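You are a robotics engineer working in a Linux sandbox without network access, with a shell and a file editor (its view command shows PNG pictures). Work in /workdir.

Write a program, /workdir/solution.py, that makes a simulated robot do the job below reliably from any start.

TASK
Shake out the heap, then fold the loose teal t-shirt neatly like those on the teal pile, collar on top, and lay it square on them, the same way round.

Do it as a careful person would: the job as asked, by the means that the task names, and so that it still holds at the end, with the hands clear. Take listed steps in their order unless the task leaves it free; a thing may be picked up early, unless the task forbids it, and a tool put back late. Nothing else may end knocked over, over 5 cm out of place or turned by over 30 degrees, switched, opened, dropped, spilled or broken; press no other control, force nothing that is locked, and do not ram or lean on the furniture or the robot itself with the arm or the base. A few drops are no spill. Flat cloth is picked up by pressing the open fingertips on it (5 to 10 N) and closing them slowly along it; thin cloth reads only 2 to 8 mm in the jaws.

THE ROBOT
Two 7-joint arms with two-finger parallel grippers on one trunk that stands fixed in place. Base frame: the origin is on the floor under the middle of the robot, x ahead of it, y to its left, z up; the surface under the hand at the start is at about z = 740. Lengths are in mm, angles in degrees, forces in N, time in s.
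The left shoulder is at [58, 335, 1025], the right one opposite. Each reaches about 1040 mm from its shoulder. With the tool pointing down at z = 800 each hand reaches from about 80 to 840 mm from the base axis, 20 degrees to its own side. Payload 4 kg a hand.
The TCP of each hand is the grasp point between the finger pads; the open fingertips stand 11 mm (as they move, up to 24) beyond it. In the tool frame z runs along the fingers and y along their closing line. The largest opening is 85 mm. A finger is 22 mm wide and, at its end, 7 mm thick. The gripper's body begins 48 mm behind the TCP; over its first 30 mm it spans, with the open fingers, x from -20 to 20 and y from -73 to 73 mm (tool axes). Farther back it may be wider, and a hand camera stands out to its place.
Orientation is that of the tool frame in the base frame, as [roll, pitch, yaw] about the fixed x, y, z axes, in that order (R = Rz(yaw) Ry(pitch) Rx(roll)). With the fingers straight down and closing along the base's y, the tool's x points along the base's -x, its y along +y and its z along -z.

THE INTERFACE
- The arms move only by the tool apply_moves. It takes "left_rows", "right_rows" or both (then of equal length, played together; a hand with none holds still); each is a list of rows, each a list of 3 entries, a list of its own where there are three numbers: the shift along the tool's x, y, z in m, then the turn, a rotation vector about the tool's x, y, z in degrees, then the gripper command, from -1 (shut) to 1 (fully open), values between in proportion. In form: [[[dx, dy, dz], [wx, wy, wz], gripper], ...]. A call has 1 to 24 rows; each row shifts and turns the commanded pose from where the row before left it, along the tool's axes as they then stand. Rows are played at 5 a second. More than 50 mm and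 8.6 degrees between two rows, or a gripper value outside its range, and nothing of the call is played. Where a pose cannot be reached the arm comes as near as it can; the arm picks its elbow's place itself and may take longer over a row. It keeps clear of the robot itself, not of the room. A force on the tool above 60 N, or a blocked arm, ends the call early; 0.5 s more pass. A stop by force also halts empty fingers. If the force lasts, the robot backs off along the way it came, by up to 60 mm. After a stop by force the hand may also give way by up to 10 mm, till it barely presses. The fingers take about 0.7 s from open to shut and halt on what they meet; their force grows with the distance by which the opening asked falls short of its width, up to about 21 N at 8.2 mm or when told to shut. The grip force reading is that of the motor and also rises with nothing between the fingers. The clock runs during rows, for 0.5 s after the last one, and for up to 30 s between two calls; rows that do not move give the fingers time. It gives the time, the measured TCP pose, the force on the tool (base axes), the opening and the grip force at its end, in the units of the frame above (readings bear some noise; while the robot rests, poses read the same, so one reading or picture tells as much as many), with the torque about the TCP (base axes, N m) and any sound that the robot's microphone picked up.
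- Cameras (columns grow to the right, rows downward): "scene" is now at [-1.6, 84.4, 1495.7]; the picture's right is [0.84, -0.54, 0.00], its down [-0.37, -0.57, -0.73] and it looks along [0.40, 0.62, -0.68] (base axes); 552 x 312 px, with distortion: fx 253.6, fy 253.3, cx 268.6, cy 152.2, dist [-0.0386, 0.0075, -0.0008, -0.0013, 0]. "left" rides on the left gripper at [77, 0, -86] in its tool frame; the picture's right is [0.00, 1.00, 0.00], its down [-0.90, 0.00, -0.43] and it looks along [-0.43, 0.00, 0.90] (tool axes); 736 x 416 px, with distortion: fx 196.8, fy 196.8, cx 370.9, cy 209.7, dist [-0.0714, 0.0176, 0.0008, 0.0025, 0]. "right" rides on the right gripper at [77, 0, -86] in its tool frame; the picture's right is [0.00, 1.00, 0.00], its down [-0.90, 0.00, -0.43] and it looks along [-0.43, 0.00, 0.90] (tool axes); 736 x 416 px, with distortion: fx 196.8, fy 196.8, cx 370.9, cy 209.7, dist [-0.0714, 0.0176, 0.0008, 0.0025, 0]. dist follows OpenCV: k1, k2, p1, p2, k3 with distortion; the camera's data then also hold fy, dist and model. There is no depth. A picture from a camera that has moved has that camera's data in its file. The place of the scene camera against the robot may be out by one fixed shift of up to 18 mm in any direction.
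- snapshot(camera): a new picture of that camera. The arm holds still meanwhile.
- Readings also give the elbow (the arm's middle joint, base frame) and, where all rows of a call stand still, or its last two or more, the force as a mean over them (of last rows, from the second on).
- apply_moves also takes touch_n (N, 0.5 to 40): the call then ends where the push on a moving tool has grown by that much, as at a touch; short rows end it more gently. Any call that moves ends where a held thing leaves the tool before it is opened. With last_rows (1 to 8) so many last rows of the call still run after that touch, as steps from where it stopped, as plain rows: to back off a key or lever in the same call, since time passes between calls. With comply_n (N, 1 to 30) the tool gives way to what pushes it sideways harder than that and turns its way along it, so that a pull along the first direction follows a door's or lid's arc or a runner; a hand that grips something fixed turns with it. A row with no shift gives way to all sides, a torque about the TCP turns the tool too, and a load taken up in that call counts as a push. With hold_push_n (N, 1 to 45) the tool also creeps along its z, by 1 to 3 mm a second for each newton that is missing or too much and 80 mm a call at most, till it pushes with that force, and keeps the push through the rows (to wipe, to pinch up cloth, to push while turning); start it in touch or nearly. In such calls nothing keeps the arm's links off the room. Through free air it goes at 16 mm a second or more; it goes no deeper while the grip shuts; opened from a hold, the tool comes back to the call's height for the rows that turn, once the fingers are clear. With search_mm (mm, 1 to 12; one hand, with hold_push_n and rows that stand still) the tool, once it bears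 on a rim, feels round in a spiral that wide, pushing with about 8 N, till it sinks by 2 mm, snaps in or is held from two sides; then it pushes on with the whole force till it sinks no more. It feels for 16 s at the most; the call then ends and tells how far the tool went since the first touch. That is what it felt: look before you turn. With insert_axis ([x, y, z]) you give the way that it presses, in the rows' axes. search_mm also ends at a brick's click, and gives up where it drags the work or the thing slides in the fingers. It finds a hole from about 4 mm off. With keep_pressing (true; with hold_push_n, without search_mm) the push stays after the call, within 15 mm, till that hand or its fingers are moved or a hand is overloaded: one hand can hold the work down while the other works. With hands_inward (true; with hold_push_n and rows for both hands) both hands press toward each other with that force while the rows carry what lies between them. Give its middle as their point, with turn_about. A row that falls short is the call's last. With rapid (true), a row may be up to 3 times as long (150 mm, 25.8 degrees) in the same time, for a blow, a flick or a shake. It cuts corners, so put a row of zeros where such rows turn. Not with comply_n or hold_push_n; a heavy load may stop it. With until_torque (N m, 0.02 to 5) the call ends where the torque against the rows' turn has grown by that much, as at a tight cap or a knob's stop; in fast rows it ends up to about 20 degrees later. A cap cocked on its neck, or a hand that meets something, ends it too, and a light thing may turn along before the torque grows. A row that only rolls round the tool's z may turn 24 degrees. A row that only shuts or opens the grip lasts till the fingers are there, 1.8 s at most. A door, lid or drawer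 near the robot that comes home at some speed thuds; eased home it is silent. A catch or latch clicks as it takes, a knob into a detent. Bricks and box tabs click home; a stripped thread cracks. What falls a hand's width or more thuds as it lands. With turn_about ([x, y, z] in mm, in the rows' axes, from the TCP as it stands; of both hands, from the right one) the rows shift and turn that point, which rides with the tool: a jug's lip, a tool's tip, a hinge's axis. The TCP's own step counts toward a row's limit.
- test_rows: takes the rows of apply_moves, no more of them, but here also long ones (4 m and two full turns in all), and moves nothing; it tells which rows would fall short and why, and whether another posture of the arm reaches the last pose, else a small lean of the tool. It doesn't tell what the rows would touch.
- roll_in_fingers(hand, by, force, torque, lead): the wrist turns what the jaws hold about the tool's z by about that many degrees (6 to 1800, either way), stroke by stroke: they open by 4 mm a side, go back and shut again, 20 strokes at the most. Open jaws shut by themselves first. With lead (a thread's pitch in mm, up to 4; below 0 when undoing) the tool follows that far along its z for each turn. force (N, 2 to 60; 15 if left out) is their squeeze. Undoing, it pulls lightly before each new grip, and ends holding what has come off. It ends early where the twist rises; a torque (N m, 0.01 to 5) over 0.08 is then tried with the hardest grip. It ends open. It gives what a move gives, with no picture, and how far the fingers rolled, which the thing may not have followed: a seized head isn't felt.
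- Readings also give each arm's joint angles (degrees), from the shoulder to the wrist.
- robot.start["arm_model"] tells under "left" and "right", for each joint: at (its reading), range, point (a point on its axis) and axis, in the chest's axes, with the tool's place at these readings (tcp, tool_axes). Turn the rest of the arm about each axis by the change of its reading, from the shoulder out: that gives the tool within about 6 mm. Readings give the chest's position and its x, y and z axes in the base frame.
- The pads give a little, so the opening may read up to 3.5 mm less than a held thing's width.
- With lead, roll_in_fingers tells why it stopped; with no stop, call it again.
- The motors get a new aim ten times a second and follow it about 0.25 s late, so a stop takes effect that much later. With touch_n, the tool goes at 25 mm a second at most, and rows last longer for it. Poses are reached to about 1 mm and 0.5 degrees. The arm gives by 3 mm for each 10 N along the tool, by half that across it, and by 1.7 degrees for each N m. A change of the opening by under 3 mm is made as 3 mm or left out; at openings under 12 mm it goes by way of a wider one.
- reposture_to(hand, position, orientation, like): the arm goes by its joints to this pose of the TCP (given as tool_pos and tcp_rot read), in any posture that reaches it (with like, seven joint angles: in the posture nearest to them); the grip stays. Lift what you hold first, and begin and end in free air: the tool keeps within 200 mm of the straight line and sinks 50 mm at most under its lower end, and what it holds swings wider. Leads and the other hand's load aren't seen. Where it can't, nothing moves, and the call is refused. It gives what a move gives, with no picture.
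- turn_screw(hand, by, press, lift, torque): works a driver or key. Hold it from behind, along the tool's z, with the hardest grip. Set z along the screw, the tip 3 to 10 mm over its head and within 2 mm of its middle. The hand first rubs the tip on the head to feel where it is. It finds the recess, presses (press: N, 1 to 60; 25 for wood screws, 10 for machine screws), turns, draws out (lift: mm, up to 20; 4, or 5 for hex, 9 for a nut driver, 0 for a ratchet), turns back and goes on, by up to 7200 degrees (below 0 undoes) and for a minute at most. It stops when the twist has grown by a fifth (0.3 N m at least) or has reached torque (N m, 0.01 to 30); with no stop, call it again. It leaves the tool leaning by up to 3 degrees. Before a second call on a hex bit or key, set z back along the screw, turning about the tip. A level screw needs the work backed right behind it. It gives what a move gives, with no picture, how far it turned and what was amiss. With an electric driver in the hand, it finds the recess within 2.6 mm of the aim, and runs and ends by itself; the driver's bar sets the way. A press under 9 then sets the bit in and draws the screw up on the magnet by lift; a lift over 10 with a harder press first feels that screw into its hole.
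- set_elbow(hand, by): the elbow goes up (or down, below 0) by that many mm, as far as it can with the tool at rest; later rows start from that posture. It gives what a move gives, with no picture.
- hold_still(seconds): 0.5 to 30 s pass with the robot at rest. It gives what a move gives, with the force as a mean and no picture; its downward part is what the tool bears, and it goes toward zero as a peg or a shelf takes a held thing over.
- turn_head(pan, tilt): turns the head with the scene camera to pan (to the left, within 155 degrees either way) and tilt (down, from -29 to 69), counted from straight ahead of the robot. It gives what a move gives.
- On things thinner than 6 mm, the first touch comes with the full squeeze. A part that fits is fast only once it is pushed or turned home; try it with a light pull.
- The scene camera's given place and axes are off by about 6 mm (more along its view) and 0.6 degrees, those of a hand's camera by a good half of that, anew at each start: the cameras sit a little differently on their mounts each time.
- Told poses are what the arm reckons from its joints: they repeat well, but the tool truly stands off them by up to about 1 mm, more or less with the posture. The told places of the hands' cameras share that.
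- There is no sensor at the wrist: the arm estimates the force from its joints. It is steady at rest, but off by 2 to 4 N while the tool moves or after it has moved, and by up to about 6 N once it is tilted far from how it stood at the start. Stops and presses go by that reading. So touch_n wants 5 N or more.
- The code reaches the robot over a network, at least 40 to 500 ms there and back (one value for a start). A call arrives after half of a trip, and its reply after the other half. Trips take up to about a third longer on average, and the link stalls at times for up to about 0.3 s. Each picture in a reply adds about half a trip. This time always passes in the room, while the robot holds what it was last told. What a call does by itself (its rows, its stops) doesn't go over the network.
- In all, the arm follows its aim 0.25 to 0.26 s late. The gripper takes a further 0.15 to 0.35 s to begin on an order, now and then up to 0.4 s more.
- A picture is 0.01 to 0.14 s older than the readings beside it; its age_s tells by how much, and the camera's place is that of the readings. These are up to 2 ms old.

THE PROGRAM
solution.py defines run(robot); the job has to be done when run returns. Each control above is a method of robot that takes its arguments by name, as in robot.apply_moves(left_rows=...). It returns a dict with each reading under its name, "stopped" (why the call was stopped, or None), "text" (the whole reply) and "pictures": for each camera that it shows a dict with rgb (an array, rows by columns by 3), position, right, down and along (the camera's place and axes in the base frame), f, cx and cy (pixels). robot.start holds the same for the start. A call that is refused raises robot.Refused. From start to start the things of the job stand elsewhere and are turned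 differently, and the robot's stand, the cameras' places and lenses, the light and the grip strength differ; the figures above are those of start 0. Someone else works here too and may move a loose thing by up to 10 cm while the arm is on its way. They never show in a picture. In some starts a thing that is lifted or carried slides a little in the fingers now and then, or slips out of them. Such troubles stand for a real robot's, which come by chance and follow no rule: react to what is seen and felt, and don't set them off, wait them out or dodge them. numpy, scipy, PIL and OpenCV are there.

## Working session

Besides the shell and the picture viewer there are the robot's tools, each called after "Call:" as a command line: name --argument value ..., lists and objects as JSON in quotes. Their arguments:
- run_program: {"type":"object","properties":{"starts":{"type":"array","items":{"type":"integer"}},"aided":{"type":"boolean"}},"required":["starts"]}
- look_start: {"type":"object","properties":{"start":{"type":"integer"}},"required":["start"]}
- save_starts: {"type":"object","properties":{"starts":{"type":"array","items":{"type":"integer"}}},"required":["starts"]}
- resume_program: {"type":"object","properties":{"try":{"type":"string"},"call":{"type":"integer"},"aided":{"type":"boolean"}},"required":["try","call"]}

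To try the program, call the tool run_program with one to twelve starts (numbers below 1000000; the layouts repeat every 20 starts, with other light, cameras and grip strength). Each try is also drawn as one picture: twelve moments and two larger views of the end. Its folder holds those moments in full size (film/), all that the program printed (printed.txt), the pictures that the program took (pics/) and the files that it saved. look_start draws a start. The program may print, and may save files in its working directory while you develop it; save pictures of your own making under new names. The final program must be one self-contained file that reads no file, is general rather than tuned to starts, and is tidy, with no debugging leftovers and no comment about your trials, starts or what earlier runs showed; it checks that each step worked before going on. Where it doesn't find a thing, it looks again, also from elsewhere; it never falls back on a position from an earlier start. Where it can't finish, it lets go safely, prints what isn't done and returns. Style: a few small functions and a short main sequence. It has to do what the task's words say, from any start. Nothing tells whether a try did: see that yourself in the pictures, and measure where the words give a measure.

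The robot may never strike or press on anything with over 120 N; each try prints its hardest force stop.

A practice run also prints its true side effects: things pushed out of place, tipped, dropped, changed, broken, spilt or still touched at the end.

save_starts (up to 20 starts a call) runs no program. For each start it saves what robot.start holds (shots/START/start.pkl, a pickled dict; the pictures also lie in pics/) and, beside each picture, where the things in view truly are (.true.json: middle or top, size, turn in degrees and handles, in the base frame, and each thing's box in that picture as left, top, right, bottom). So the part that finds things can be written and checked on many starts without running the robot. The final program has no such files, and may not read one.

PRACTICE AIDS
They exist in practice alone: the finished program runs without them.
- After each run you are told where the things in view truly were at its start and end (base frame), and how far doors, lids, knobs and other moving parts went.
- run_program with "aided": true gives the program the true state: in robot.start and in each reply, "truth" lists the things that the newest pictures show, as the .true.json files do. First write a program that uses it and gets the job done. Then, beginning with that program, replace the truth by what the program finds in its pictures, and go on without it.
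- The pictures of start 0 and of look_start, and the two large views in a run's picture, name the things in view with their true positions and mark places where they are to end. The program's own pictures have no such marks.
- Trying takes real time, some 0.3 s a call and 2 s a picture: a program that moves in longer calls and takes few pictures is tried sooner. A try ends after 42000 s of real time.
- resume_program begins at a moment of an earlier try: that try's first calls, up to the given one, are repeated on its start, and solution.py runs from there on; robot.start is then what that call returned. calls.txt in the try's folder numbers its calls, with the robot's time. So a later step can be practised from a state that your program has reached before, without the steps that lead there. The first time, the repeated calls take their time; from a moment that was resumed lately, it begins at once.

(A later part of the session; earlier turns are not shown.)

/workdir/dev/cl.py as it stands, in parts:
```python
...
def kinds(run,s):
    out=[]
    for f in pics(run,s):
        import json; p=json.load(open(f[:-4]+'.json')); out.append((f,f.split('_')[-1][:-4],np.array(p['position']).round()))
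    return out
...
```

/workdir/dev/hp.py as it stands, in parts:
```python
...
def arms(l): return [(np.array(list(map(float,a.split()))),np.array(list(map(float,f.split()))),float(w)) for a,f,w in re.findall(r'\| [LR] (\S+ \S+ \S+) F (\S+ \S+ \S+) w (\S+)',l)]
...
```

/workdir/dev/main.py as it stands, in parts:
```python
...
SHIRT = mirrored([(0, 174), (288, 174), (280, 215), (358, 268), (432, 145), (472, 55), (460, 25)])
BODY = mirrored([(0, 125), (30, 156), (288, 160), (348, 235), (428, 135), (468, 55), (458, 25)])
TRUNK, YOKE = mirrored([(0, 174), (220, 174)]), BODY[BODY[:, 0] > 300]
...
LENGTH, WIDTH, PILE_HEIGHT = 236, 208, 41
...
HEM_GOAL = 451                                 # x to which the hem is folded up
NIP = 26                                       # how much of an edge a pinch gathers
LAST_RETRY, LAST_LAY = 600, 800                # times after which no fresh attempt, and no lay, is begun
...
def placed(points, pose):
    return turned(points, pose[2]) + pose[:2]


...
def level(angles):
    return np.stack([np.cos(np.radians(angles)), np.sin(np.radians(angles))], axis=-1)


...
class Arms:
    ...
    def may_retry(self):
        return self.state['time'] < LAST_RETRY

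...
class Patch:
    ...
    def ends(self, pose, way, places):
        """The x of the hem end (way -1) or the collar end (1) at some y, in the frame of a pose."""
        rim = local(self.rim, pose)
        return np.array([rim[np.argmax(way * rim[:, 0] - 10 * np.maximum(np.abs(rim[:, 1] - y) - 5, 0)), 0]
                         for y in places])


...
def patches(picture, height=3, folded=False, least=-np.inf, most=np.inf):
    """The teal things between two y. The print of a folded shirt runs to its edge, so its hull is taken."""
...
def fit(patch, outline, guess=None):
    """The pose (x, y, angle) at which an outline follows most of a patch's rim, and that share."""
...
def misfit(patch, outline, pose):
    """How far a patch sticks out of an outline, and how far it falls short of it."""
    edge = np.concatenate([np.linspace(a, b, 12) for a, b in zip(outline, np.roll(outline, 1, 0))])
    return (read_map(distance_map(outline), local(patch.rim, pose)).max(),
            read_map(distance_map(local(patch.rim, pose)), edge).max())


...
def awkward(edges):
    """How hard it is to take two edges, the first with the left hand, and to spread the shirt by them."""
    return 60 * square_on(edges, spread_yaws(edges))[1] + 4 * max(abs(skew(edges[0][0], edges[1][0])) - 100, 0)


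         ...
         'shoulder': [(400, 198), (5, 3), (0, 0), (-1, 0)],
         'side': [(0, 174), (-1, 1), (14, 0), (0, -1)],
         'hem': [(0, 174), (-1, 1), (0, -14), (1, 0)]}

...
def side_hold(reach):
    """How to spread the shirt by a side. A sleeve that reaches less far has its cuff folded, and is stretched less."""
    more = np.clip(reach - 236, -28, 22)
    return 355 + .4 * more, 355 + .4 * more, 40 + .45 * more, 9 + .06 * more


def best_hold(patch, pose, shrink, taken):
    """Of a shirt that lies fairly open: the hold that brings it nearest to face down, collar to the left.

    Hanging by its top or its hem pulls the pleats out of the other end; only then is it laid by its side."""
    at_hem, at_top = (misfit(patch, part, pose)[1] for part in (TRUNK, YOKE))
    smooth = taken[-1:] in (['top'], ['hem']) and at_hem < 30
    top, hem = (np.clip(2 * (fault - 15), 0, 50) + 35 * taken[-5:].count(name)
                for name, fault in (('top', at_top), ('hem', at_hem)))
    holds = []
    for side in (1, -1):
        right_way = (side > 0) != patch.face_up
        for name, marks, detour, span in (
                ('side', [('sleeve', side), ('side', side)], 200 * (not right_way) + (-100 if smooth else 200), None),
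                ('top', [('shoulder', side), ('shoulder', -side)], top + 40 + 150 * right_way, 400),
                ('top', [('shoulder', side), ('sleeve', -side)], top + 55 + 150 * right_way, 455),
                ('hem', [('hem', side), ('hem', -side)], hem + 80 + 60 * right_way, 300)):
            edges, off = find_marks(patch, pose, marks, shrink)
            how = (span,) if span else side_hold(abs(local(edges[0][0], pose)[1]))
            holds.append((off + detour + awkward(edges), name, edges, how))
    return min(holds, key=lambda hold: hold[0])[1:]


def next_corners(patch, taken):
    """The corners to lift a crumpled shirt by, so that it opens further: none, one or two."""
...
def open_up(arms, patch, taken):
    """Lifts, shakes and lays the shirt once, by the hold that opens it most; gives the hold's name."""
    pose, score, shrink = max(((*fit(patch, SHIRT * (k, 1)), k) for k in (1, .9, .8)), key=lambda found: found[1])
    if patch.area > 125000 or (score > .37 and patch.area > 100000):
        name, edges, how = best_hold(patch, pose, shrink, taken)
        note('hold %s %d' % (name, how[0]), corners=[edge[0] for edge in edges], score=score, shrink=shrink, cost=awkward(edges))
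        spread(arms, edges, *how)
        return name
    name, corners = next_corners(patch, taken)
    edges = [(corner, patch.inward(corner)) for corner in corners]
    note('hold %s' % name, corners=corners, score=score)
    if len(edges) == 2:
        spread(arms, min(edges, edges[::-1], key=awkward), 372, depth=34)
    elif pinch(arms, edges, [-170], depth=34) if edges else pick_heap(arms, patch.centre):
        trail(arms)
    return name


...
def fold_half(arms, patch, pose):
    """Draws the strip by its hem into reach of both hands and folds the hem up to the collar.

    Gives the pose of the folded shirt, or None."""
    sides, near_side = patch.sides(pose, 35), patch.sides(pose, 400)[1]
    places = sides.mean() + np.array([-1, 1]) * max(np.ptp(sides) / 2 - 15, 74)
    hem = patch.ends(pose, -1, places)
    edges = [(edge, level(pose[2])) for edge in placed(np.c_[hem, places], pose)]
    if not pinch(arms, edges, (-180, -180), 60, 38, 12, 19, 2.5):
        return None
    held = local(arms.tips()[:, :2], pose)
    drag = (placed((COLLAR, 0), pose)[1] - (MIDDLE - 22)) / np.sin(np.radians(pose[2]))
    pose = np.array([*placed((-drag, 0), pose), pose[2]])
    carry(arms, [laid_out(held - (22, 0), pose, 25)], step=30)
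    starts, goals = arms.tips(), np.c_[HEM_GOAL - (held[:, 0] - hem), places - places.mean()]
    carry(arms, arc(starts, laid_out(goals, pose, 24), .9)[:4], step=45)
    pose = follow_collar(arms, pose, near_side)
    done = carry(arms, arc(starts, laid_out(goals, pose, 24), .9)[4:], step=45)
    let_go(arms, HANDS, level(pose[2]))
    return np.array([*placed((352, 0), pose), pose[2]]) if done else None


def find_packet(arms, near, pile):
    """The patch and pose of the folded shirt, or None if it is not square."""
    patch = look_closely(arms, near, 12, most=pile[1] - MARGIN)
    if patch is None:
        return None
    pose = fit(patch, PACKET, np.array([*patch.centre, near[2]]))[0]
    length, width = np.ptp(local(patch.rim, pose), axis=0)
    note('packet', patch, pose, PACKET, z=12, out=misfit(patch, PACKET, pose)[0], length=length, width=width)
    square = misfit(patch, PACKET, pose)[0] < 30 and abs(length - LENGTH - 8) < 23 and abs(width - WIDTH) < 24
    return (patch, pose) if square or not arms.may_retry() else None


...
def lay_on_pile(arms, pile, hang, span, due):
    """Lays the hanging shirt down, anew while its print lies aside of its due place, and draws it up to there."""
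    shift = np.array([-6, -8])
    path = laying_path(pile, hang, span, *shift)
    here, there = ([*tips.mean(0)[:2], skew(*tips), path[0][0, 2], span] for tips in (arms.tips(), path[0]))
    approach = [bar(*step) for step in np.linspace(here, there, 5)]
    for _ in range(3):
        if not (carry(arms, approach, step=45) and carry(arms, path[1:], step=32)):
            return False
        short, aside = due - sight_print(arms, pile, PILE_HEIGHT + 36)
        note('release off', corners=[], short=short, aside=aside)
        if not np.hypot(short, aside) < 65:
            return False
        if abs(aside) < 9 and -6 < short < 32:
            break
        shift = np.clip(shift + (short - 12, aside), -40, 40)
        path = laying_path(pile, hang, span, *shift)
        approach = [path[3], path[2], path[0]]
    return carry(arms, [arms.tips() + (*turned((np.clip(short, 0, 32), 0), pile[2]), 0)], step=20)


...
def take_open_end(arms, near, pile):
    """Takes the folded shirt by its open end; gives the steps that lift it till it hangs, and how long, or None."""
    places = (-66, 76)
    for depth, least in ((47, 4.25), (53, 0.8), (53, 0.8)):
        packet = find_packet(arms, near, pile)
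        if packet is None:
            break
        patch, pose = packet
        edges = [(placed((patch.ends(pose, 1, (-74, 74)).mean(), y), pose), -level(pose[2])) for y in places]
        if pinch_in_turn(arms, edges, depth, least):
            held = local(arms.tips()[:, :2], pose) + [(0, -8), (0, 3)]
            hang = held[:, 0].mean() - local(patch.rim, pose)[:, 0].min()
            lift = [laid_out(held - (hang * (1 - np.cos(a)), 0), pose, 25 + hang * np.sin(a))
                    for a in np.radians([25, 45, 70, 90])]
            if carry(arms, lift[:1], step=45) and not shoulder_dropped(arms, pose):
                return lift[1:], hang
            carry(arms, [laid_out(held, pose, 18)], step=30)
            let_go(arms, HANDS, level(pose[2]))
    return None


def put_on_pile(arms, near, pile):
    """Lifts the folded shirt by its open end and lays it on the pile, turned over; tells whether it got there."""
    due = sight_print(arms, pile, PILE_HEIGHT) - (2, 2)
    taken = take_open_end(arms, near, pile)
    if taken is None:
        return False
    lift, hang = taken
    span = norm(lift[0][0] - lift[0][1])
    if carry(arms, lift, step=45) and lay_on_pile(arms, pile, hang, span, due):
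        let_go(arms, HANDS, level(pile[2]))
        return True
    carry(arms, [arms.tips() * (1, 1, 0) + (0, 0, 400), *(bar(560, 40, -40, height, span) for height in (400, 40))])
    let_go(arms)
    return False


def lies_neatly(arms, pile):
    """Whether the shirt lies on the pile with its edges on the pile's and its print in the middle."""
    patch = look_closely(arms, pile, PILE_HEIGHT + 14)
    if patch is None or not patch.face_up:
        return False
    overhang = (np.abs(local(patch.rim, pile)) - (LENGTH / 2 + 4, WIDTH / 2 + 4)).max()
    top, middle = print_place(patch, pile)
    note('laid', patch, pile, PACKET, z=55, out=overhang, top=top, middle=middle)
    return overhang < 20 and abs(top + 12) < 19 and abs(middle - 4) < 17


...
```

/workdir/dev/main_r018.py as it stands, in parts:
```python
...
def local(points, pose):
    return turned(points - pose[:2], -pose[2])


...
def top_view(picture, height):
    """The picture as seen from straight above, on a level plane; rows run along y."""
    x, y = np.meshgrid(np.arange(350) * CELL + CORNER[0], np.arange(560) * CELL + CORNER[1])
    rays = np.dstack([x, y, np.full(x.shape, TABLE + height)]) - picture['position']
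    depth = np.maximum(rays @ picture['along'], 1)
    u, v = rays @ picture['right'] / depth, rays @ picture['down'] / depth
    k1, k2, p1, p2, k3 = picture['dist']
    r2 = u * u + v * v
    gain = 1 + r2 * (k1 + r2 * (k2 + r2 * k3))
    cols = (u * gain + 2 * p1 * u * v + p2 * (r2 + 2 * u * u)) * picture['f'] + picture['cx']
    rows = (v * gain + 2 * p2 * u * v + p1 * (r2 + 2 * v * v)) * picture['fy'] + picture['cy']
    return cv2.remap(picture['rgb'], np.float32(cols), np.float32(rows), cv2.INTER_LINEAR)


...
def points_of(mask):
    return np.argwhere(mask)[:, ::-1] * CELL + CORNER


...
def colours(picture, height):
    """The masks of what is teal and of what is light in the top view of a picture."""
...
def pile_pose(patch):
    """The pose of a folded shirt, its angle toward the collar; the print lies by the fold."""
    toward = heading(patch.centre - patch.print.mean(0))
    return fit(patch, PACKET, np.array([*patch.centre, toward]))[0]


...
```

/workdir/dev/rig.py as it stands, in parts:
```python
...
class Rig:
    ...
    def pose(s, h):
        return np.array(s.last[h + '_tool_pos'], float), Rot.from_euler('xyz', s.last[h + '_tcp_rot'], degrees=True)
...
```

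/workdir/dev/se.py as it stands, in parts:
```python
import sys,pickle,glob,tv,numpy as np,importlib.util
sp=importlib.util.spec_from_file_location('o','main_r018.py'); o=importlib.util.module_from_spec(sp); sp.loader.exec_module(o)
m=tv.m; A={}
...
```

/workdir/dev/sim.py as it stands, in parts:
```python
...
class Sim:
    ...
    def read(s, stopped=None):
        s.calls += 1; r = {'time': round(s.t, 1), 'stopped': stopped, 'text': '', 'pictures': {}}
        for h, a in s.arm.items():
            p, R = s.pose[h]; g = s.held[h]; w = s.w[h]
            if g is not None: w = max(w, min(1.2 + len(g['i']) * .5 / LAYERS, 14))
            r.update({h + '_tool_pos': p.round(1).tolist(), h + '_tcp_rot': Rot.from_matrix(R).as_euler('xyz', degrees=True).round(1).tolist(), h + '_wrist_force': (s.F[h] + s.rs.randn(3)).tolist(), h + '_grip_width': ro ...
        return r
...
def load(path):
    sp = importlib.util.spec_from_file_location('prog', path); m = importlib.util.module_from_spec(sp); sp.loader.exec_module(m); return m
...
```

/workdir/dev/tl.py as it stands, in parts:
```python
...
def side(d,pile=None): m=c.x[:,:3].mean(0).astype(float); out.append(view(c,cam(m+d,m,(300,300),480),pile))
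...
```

View /tmp/a.jpg

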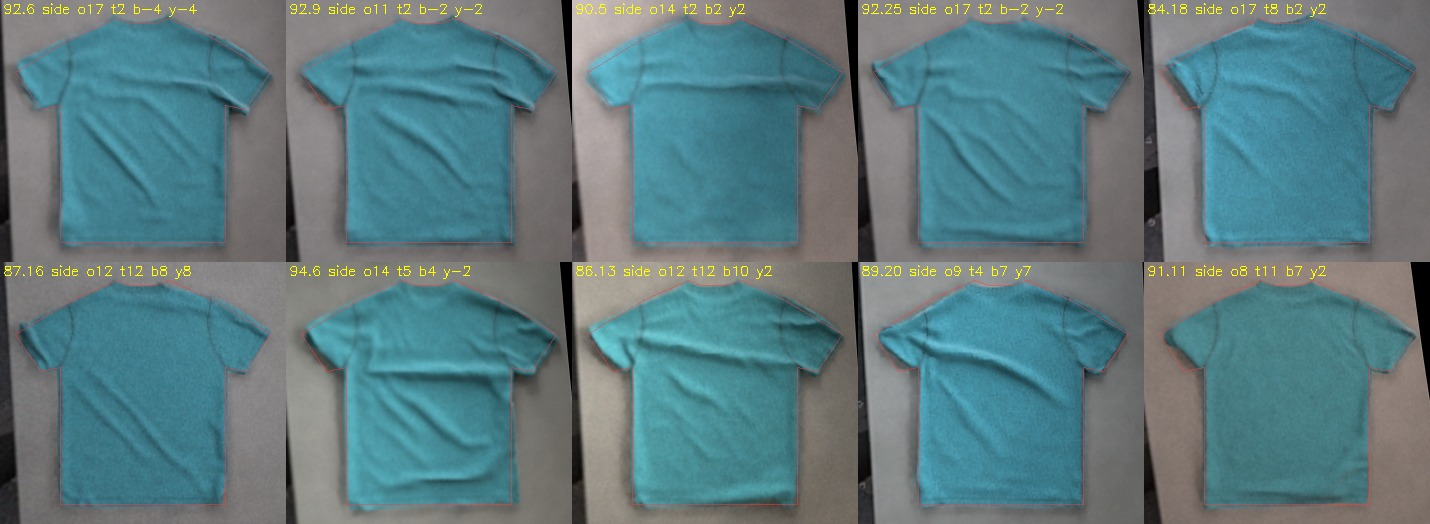

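```bash
cd /workdir/dev; python - <<'E'
s=open('main.py').read()
def rep(a,b):
    global s
    assert s.count(a)==1,(s.count(a),a); s=s.replace(a,b)
rep("NIP = 26 ","NIP = 30 ")
rep("'side': [(0, 174), (-1, 1), (14, 0), (0, -1)]","'side': [(0, 174), (-1, 1), (17, 0), (0, -1)]")
rep("'hem': [(0, 174), (-1, 1), (0, -14), (1, 0)]","'hem': [(0, 174), (-1, 1), (0, -17), (1, 0)]")
rep("np.clip(reach - 236, -28, 22)","np.clip(reach - 241, -28, 22)")
rep("40 + .45 * more, 9 + .06 * more","40 + .45 * more, 9 + .06 * more, NIP + 3")
rep("Hanging by its top or its hem pulls the pleats out of the other end; only then is it laid by its side.","Hanging by its hem or its top pulls the pleats out of the other end. After its top it is laid by its side.")
rep("taken[-1:] in (['top'], ['hem']) and at_hem < 30","taken[-1:] == ['top'] and at_hem < 26")
rep("hem + 80 + 60 * right_way","hem + 150 + 60 * right_way")
rep("372, depth=34)","372, depth=36)")
rep("[-170], depth=34)","[-170], depth=36)")
rep("60, 38, 12, 19, 2.5","60, 40, 12, 19, 2.5")
rep("abs(length - LENGTH - 8) < 23","abs(length - LENGTH - 11) < 23")
rep("shift = np.array([-6, -8])","shift = np.array([-4, -10])")
rep("PILE_HEIGHT) - (2, 2)","PILE_HEIGHT) + (3, -5)")
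rep("if not np.hypot(short, aside) < 65:","if not (abs(short) < 60 and abs(aside) < (28 if arms.may_retry() else 60)):")
rep("overhang < 20 and abs(top + 12) < 19 and abs(middle - 4) < 17","overhang < 19 and abs(top + 9) < 17 and abs(middle - 4) < 15")
rep("        edges = [(placed((patch.ends(pose, 1, (-74, 74)).mean(), y), pose), -level(pose[2])) for y in places]\n",
"        ends = patch.ends(pose, 1, places)\n        edges = [(edge, -level(pose[2])) for edge in placed(np.c_[np.minimum(ends.mean(), ends + 4), places], pose)]\n")
open('main.py','w').write(s)
E
grep -n -B2 -A8 "error = max" main.py; grep -n -A22 "^def take_open_end" main.py; grep -n -A16 "^def lay_on_pile" main.py
```

```text
659-        patch = find_shirt(arms, pile)
660-        pose, score = fit(patch, SHIRT)
661:        error = max(misfit(patch, SHIRT, pose)[0] - 5, misfit(patch, BODY, pose)[1] - 12, misfit(patch, YOKE, pose)[1])
662-        note('lay', patch, pose, SHIRT, score=score, out=misfit(patch, SHIRT, pose)[0], short=misfit(patch, BODY, pose)[1], yoke=misfit(patch, YOKE, pose)[1], area=patch.area, up=patch.face_up)
663-        allowed = np.interp(arms.state['time'], (300, LAST_LAY - 150, LAST_LAY), (18, 24, 48))
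664-        if not patch.face_up and 68 < pose[2] < 102 and patch.area > 140000 and error < allowed:
665-            return patch, pose
666-        if arms.state['time'] > LAST_LAY:
667-            raise Trouble('the shirt would not lie flat')
668-        taken.append(open_up(arms, patch, taken))
669-        print('Shaken out by the', taken[-1])
856:def take_open_end(arms, near, pile):
857-    """Takes the folded shirt by its open end; gives the steps that lift it till it hangs, and how long, or None."""
858-    places = (-66, 76)
859-    for depth, least in ((47, 4.25), (53, 0.8), (53, 0.8)):
860-        packet = find_packet(arms, near, pile)
861-        if packet is None:
862-            break
863-        patch, pose = packet
864-        ends = patch.ends(pose, 1, places)
865-        edges = [(edge, -level(pose[2])) for edge in placed(np.c_[np.minimum(ends.mean(), ends + 4), places], pose)]
866-        if pinch_in_turn(arms, edges, depth, least):
867-            held = local(arms.tips()[:, :2], pose) + [(0, -8), (0, 3)]
868-            hang = held[:, 0].mean() - local(patch.rim, pose)[:, 0].min()
869-            lift = [laid_out(held - (hang * (1 - np.cos(a)), 0), pose, 25 + hang * np.sin(a))
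870-                    for a in np.radians([25, 45, 70, 90])]
871-            if carry(arms, lift[:1], step=45) and not shoulder_dropped(arms, pose):
872-                return lift[1:], hang
873-            carry(arms, [laid_out(held, pose, 18)], step=30)
874-            let_go(arms, HANDS, level(pose[2]))
875-    return None
876-
877-
878-def put_on_pile(arms, near, pile):
827:def lay_on_pile(arms, pile, hang, span, due):
828-    """Lays the hanging shirt down, anew while its print lies aside of its due place, and draws it up to there."""
829-    shift = np.array([-4, -10])
830-    path = laying_path(pile, hang, span, *shift)
831-    here, there = ([*tips.mean(0)[:2], skew(*tips), path[0][0, 2], span] for tips in (arms.tips(), path[0]))
832-    approach = [bar(*step) for step in np.linspace(here, there, 5)]
833-    for _ in range(3):
834-        if not (carry(arms, approach, step=45) and carry(arms, path[1:], step=32)):
835-            return False
836-        short, aside = due - sight_print(arms, pile, PILE_HEIGHT + 36)
837-        note('release off', corners=[], short=short, aside=aside)
838-        if not (abs(short) < 60 and abs(aside) < (28 if arms.may_retry() else 60)):
839-            return False
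840-        if abs(aside) < 9 and -6 < short < 32:
841-            break
842-        shift = np.clip(shift + (short - 12, aside), -40, 40)
843-        path = laying_path(pile, hang, span, *shift)
```

```bash
cd /workdir/dev; python - <<'E'
s=open('main.py').read()
a="        error = max(misfit(patch, SHIRT, pose)[0] - 5, misfit(patch, BODY, pose)[1] - 12, misfit(patch, YOKE, pose)[1])\n"
b="        error = max(misfit(patch, SHIRT, pose)[0] - 8, misfit(patch, TRUNK, pose)[1] - 8, misfit(patch, BODY, pose)[1])\n"
assert a in s; open('main.py','w').write(s.replace(a,b))
E
cat > po.py <<'E'
import sys,pickle,glob,tv,numpy as np
m=tv.m; A={}
for f in glob.glob('/tmp/lt_018_*.pkl'): A.update(pickle.load(open(f,'rb')))
for s in sys.argv[1:]:
    L=A[s][:22]
    for n in range(3,len(L)):
        P=max(m.patches(tv.load(L[n][1]),3,most=600),key=lambda q:q.area)
        pose,sc,k=max(((*m.fit(P,m.SHIRT*(k,1)),k) for k in (1,.9,.8)),key=lambda f:f[1])
        taken=[e[0] for e in L[1:n+1]]
        if P.area>125000 or (sc>.37 and P.area>100000): name,edges,how=m.best_hold(P,pose,k,taken); t='%s %d awk %d'%(name,how[0],m.awkward(edges))
        else: t=m.next_corners(P,taken)[0]
        e=L[n][4]; ok=not P.face_up and 68<L[n][2][2]<102 and P.area>140000 and max(e[0]-8,e[1]-8,e[2])<18
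        print(s,'%2d'%n,' '.join(taken[-5:]).ljust(28),'print %4d'%(len(P.print)*6.25),'%4d'%pose[2],'t%d y%d'%(e[1],e[3]),'=>','ACCEPT' if ok else t,'(was %s)'%(L[n+1][0] if n+1<len(L) else '-'),flush=True)
E
(python po.py 84 85 86 87 88 > /tmp/l1.txt & python po.py 89 90 91 92 93 94 95 > /tmp/l2.txt; wait); cat /tmp/l1.txt /tmp/l2.txt | sed 's/  */ /g'
```

```text
84 3 heap tip ends print 6512 34 t243 y43 => corner (was corner)
84 4 heap tip ends corner print 0 78 t86 y-2 => top 455 awk 29 (was top)
84 5 heap tip ends corner top print 0 176 t8 y93 => side 362 awk 39 (was side)
84 6 tip ends corner top side print 0 84 t29 y8 => top 455 awk 23 (was hem)
84 7 ends corner top side hem print 7737 6 t14 y21 => top 400 awk 39 (was side)
84 8 corner top side hem side print 0 77 t11 y47 => top 455 awk 35 (was hem)
84 9 top side hem side hem print 8581 0 t11 y28 => top 400 awk 36 (was side)
84 10 side hem side hem side print 0 87 t4 y47 => top 455 awk 26 (was top)
84 11 hem side hem side top print 0 -180 t-2 y104 => side 363 awk 48 (was side)
84 12 side hem side top side print 0 80 t59 y2 => top 455 awk 27 (was top)
84 13 hem side top side top print 0 176 t4 y87 => side 361 awk 29 (was side)
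84 14 side top side top side print 0 84 t41 y4 => top 455 awk 29 (was hem)
84 15 top side top side hem print 8581 6 t17 y44 => hem 300 awk 20 (was side)
84 16 side top side hem side print 0 85 t19 y27 => top 455 awk 24 (was hem)
84 17 top side hem side hem print 8506 4 t14 y37 => top 400 awk 28 (was side)
84 18 side hem side hem side print 0 87 t8 y2 => ACCEPT (was -)
85 3 heap tip ends print 0 -58 t282 y139 => corner (was corner)
85 4 heap tip ends corner print 8137 -74 t98 y8 => top 400 awk 7 (was top)
85 5 heap tip ends corner top print 0 -179 t16 y26 => side 349 awk 29 (was side)
85 6 tip ends corner top side print 0 87 t16 y20 => top 455 awk 21 (was hem)
85 7 ends corner top side hem print 8700 -1 t4 y21 => top 400 awk 30 (was side)
85 8 corner top side hem side print 0 85 t29 y12 => top 455 awk 23 (was -)
86 3 heap tip ends print 0 118 t131 y248 => hem 300 awk 2 (was corner)
86 4 heap tip ends corner print 0 73 t56 y2 => top 455 awk 44 (was hem)
86 5 heap tip ends corner hem print 8975 2 t61 y107 => top 400 awk 17 (was top)
86 6 tip ends corner hem top print 0 174 t2 y98 => side 356 awk 26 (was side)
86 7 ends corner hem top side print 0 82 t22 y18 => top 455 awk 26 (was hem)
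86 8 corner hem top side hem print 0 2 t22 y41 => top 400 awk 32 (was hem)
86 9 hem top side hem hem print 0 -7 t37 y56 => top 400 awk 10 (was top)
86 10 top side hem hem top print 8931 -179 t4 y-2 => side 363 awk 80 (was side)
86 11 side hem hem top side print 0 78 t89 y6 => top 455 awk 31 (was top)
86 12 hem hem top side top print 0 177 t5 y96 => side 358 awk 33 (was side)
86 13 hem top side top side print 0 86 t12 y2 => ACCEPT (was -)
87 3 heap tip corner print 0 -103 t123 y173 => top 400 awk 9 (was top)
87 4 heap tip corner top print 0 173 t174 y265 => tip (was tip)
87 5 heap tip corner top tip print 0 40 t218 y194 => ends (was ends)
87 6 tip corner top tip ends print 0 -42 t258 y21 => top 400 awk 4 (was top)
87 7 corner top tip ends top print 3887 177 t6 y118 => side 351 awk 220 (was side)
87 8 top tip ends top side print 7750 86 t4 y20 => hem 300 awk 12 (was hem)
87 9 tip ends top side hem print 8206 0 t10 y24 => top 400 awk 23 (was side)
87 10 ends top side hem side print 0 87 t36 y19 => top 455 awk 24 (was hem)
87 11 top side hem side hem print 8531 0 t8 y45 => top 400 awk 33 (was side)
87 12 side hem side hem side print 0 89 t34 y68 => top 455 awk 26 (was top)
87 13 hem side hem side top print 0 -175 t4 y120 => side 346 awk 42 (was side)
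87 14 side hem side top side print 0 85 t37 y4 => top 455 awk 27 (was hem)
87 15 hem side top side hem print 8562 10 t20 y82 => top 455 awk 12 (was side)
87 16 side top side hem side print 0 86 t12 y8 => ACCEPT (was -)
88 3 heap tip ends print 375 -54 t281 y119 => corner (was corner)
88 4 heap tip ends corner print 0 -84 t75 y38 => top 400 awk 25 (was top)
88 5 heap tip ends corner top print 0 -174 t12 y61 => side 363 awk 107 (was side)
88 6 tip ends corner top side print 0 83 t23 y4 => top 455 awk 23 (was hem)
88 7 ends corner top side hem print 9156 2 t17 y38 => top 400 awk 31 (was side)
88 8 corner top side hem side print 0 83 t10 y30 => top 455 awk 26 (was hem)
88 9 top side hem side hem print 9493 0 t23 y10 => top 400 awk 17 (was top)
88 10 side hem side hem top print 0 -180 t6 y115 => side 355 awk 33 (was side)
88 11 hem side hem top side print 0 83 t56 y4 => top 455 awk 26 (was top)
88 12 side hem top side top print 0 178 t8 y86 => side 355 awk 26 (was side)
88 13 hem top side top side print 0 86 t35 y4 => top 455 awk 23 (was hem)
88 14 top side top side hem print 9418 0 t22 y28 => top 400 awk 18 (was top)
88 15 side top side hem top print 50 -180 t6 y147 => side 345 awk 23 (was side)
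88 16 top side hem top side print 0 83 t57 y2 => top 455 awk 29 (was hem)
88 17 side hem top side hem print 9256 13 t39 y103 => top 455 awk 10 (was top)
88 18 hem top side hem top print 0 167 t23 y47 => side 363 awk 29 (was top)
88 19 top side hem top top print 0 11 t240 y185 => corner (was corner)
88 20 side hem top top corner print 0 -161 t8 y140 => hem 300 awk 68 (was hem)
88 21 hem top top corner hem print 9556 -3 t18 y26 => top 400 awk 19 (was -)
89 3 heap tip ends print 0 -31 t301 y143 => corner (was corner)
89 4 heap tip ends corner print 0 -80 t65 y4 => top 400 awk 39 (was top)
89 5 heap tip ends corner top print 0 179 t6 y76 => side 363 awk 63 (was side)
89 6 tip ends corner top side print 0 83 t15 y2 => ACCEPT (was hem)
89 7 ends corner top side hem print 8193 0 t19 y17 => top 400 awk 23 (was top)
89 8 corner top side hem top print 0 -180 t-2 y93 => side 353 awk 37 (was side)
89 9 top side hem top side print 0 87 t12 y23 => hem 300 awk 2 (was hem)
89 10 side hem top side hem print 0 3 t12 y31 => top 400 awk 37 (was side)
89 11 hem top side hem side print 0 91 t32 y29 => top 455 awk 19 (was top)
89 12 top side hem side top print 0 -179 t5 y42 => side 349 awk 34 (was side)
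89 13 side hem side top side print 0 90 t6 y64 => hem 300 awk 2 (was hem)
89 14 hem side top side hem print 8431 -2 t6 y13 => top 400 awk 15 (was side)
89 15 side top side hem side print 0 81 t22 y6 => top 455 awk 32 (was hem)
89 16 top side hem side hem print 8356 0 t18 y45 => top 400 awk 21 (was top)
89 17 side hem side hem top print 0 -180 t4 y140 => side 348 awk 28 (was side)
89 18 hem side hem top side print 0 83 t15 y25 => top 455 awk 28 (was top)
89 19 side hem top side top print 0 175 t4 y92 => side 360 awk 22 (was side)
89 20 hem top side top side print 0 86 t4 y7 => ACCEPT (was -)
90 3 heap tip ends print 7931 -44 t240 y5 => top 400 awk 4 (was top)
90 4 heap tip ends top print 0 -179 t6 y16 => side 359 awk 63 (was side)
90 5 heap tip ends top side print 0 84 t2 y2 => ACCEPT (was -)
91 3 heap tip ends print 0 115 t298 y106 => corner (was corner)
91 4 heap tip ends corner print 3062 -55 t177 y-2 => corner (was corner)
91 5 heap tip ends corner corner print 1718 -55 t183 y5 => tip (was tip)
91 6 tip ends corner corner tip print 0 86 t127 y208 => ends (was ends)
91 7 ends corner corner tip ends print 0 31 t293 y24 => corner (was corner)
91 8 corner corner tip ends corner print 0 75 t131 y271 => corner (was corner)
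91 9 corner tip ends corner corner print 0 -172 t17 y100 => top 400 awk 14 (was top)
91 10 tip ends corner corner top print 0 -179 t7 y115 => side 357 awk 47 (was side)
91 11 ends corner corner top side print 0 81 t11 y2 => ACCEPT (was -)
92 3 heap tip ends print 0 -64 t293 y119 => corner (was corner)
92 4 heap tip ends corner print 8912 -78 t67 y2 => top 400 awk 14 (was top)
92 5 heap tip ends corner top print 0 178 t8 y70 => side 363 awk 52 (was side)
92 6 tip ends corner top side print 0 87 t2 y-4 => ACCEPT (was hem)
92 7 ends corner top side hem print 8787 -1 t19 y33 => top 400 awk 22 (was top)
92 8 corner top side hem top print 0 -178 t2 y92 => side 361 awk 64 (was side)
92 9 top side hem top side print 0 84 t2 y-2 => ACCEPT (was hem)
92 10 side hem top side hem print 8925 -1 t14 y6 => top 455 awk 9 (was side)
92 11 hem top side hem side print 0 87 t36 y33 => top 455 awk 25 (was top)
92 12 top side hem side top print 0 179 t4 y109 => side 360 awk 42 (was side)
92 13 side hem side top side print 0 85 t13 y2 => ACCEPT (was hem)
92 14 hem side top side hem print 8856 -4 t14 y19 => top 400 awk 12 (was side)
92 15 side top side hem side print 0 82 t18 y6 => ACCEPT (was hem)
92 16 top side hem side hem print 9112 2 t11 y39 => top 400 awk 24 (was side)
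92 17 side hem side hem side print 0 88 t34 y8 => top 455 awk 20 (was top)
92 18 hem side hem side top print 0 179 t4 y76 => side 353 awk 28 (was side)
92 19 side hem side top side print 0 87 t8 y4 => ACCEPT (was hem)
92 20 hem side top side hem print 8993 0 t8 y20 => top 400 awk 22 (was side)
92 21 side top side hem side print 0 84 t26 y8 => top 455 awk 23 (was -)
93 3 heap tip ends print 0 -37 t292 y57 => corner (was corner)
93 4 heap tip ends corner print 0 -82 t68 y24 => top 400 awk 27 (was top)
93 5 heap tip ends corner top print 0 -172 t5 y49 => side 353 awk 91 (was hem)
93 6 tip ends corner top hem print 9337 -4 t15 y16 => top 400 awk 32 (was side)
93 7 ends corner top hem side print 0 85 t25 y2 => ACCEPT (was -)
94 3 heap tip ends print 0 -53 t304 y102 => corner (was corner)
94 4 heap tip ends corner print 0 -80 t73 y2 => top 400 awk 32 (was top)
94 5 heap tip ends corner top print 0 -175 t7 y48 => side 363 awk 98 (was side)
94 6 tip ends corner top side print 0 84 t5 y-2 => ACCEPT (was -)
95 3 heap tip ends print 0 -104 t159 y242 => corner (was corner)
95 4 heap tip ends corner print 0 94 t172 y226 => corner (was corner)
95 5 heap tip ends corner corner print 9250 -76 t62 y2 => top 400 awk 14 (was top)
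95 6 tip ends corner corner top print 0 174 t2 y113 => side 363 awk 23 (was side)
95 7 ends corner corner top side print 0 84 t20 y4 => ACCEPT (was -)
```

```bash
cd /workdir/dev; cat > dq.py <<'E'
import sys,cl,tv,numpy as np,importlib.util,e18
sp=importlib.util.spec_from_file_location('o','main_r018.py'); o=importlib.util.module_from_spec(sp); sp.loader.exec_module(o)
m=tv.m
for a in sys.argv[1:]:
    run,s=a.split(':'); K=cl.kinds(run,s); t=a
    if run=='018':
        found=[(sum(m.misfit(p,m.PACKET,q)),q) for p in m.patches(tv.load(K[0][0]),33,True) if p.face_up for q in [m.pile_pose(p)]]
        t+=' pile '+' '.join('%d %s'%(e,q.round()) for e,q in found)+' true %s'%e18.D[int(s)][5]
    for i,e in enumerate(K):
        if e[1]=='left' and e[2][2]<1000 and e[2][0]>620 and e[2][1]<200:
            c0=[k for k in K[:i] if k[1]=='left' and k[2][2]>1100][-1]
            pk=min(m.patches(tv.load(c0[0]),12,True,most=215),key=lambda p:abs(p.centre[1]-70)); pose=m.fit(pk,m.PACKET,np.array([*pk.centre,86]))[0]
            pic=tv.load(e[0]); X=-.9*pic['down']-.43*pic['along']; Z=-.43*pic['down']+.9*pic['along']; tip=pic['position']-77*X+(86+23)*Z
            for mod in (o,m):
                x,y=m.local(m.points_of(mod.colours(pic,5)[0]),pose).T
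                t+=' %d'%(((x>m.local(tip[:2],pose)[0]+20)&(x<118)&(abs(y)<104)).sum()*6.25)
            t+=' |'
    print(t,flush=True)
E
python -W ignore dq.py $(for s in $(seq 84 95); do echo 018:$s; done) $(for s in 72 73 74 75 77 78 79 82 83; do echo 017:$s; done) | sed 's/  */ /g'
```

```text
018:84 pile 15 [478. 858. -12.] 97 [563. 395. -58.] true [475, 861, -101] 0 0 |
018:85 pile 12 [476. 720. 19.] true [468, 722, -69] 0 0 | 0 0 |
018:86 pile 14 [491. 762. 19.] 99 [560. 413. 99.] true [479, 759, -69] 0 0 |
018:87 pile 13 [505. 740. 27.] true [506, 743, -61] 0 0 |
018:88 pile 16 [510. 821. -27.] true None 0 0 |
018:89 pile 14 [509. 864. -15.] true [505, 873, -104] 0 0 |
018:90 pile 16 [458. 863. -11.] true [444, 856, -99] 0 0 |
018:91 pile 15 [465. 768. -6.] true [460, 769, -96] 0 0 |
018:92 pile 13 [430. 829. -3.] true None 0 0 |
018:93 pile 14 [491. 781. -12.] true [477, 779, -101] 0 0 |
018:94 pile 10 [510. 722. 31.] true [508, 717, -58] 0 0 |
018:95 pile 13 [475. 720. -1.] true [463, 717, -90] 0 0 |
017:72 0 0 | 0 0 |
017:73 0 0 | 0 0 |
017:74 600 856 | 218 456 |
017:75 0 0 | 0 0 |
017:77 0 0 | 0 0 |
017:78 0 0 | 418 656 |
017:79 0 0 | 0 0 |
017:82 0 0 | 0 0 |
017:83 0 0 | 0 0 |
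```

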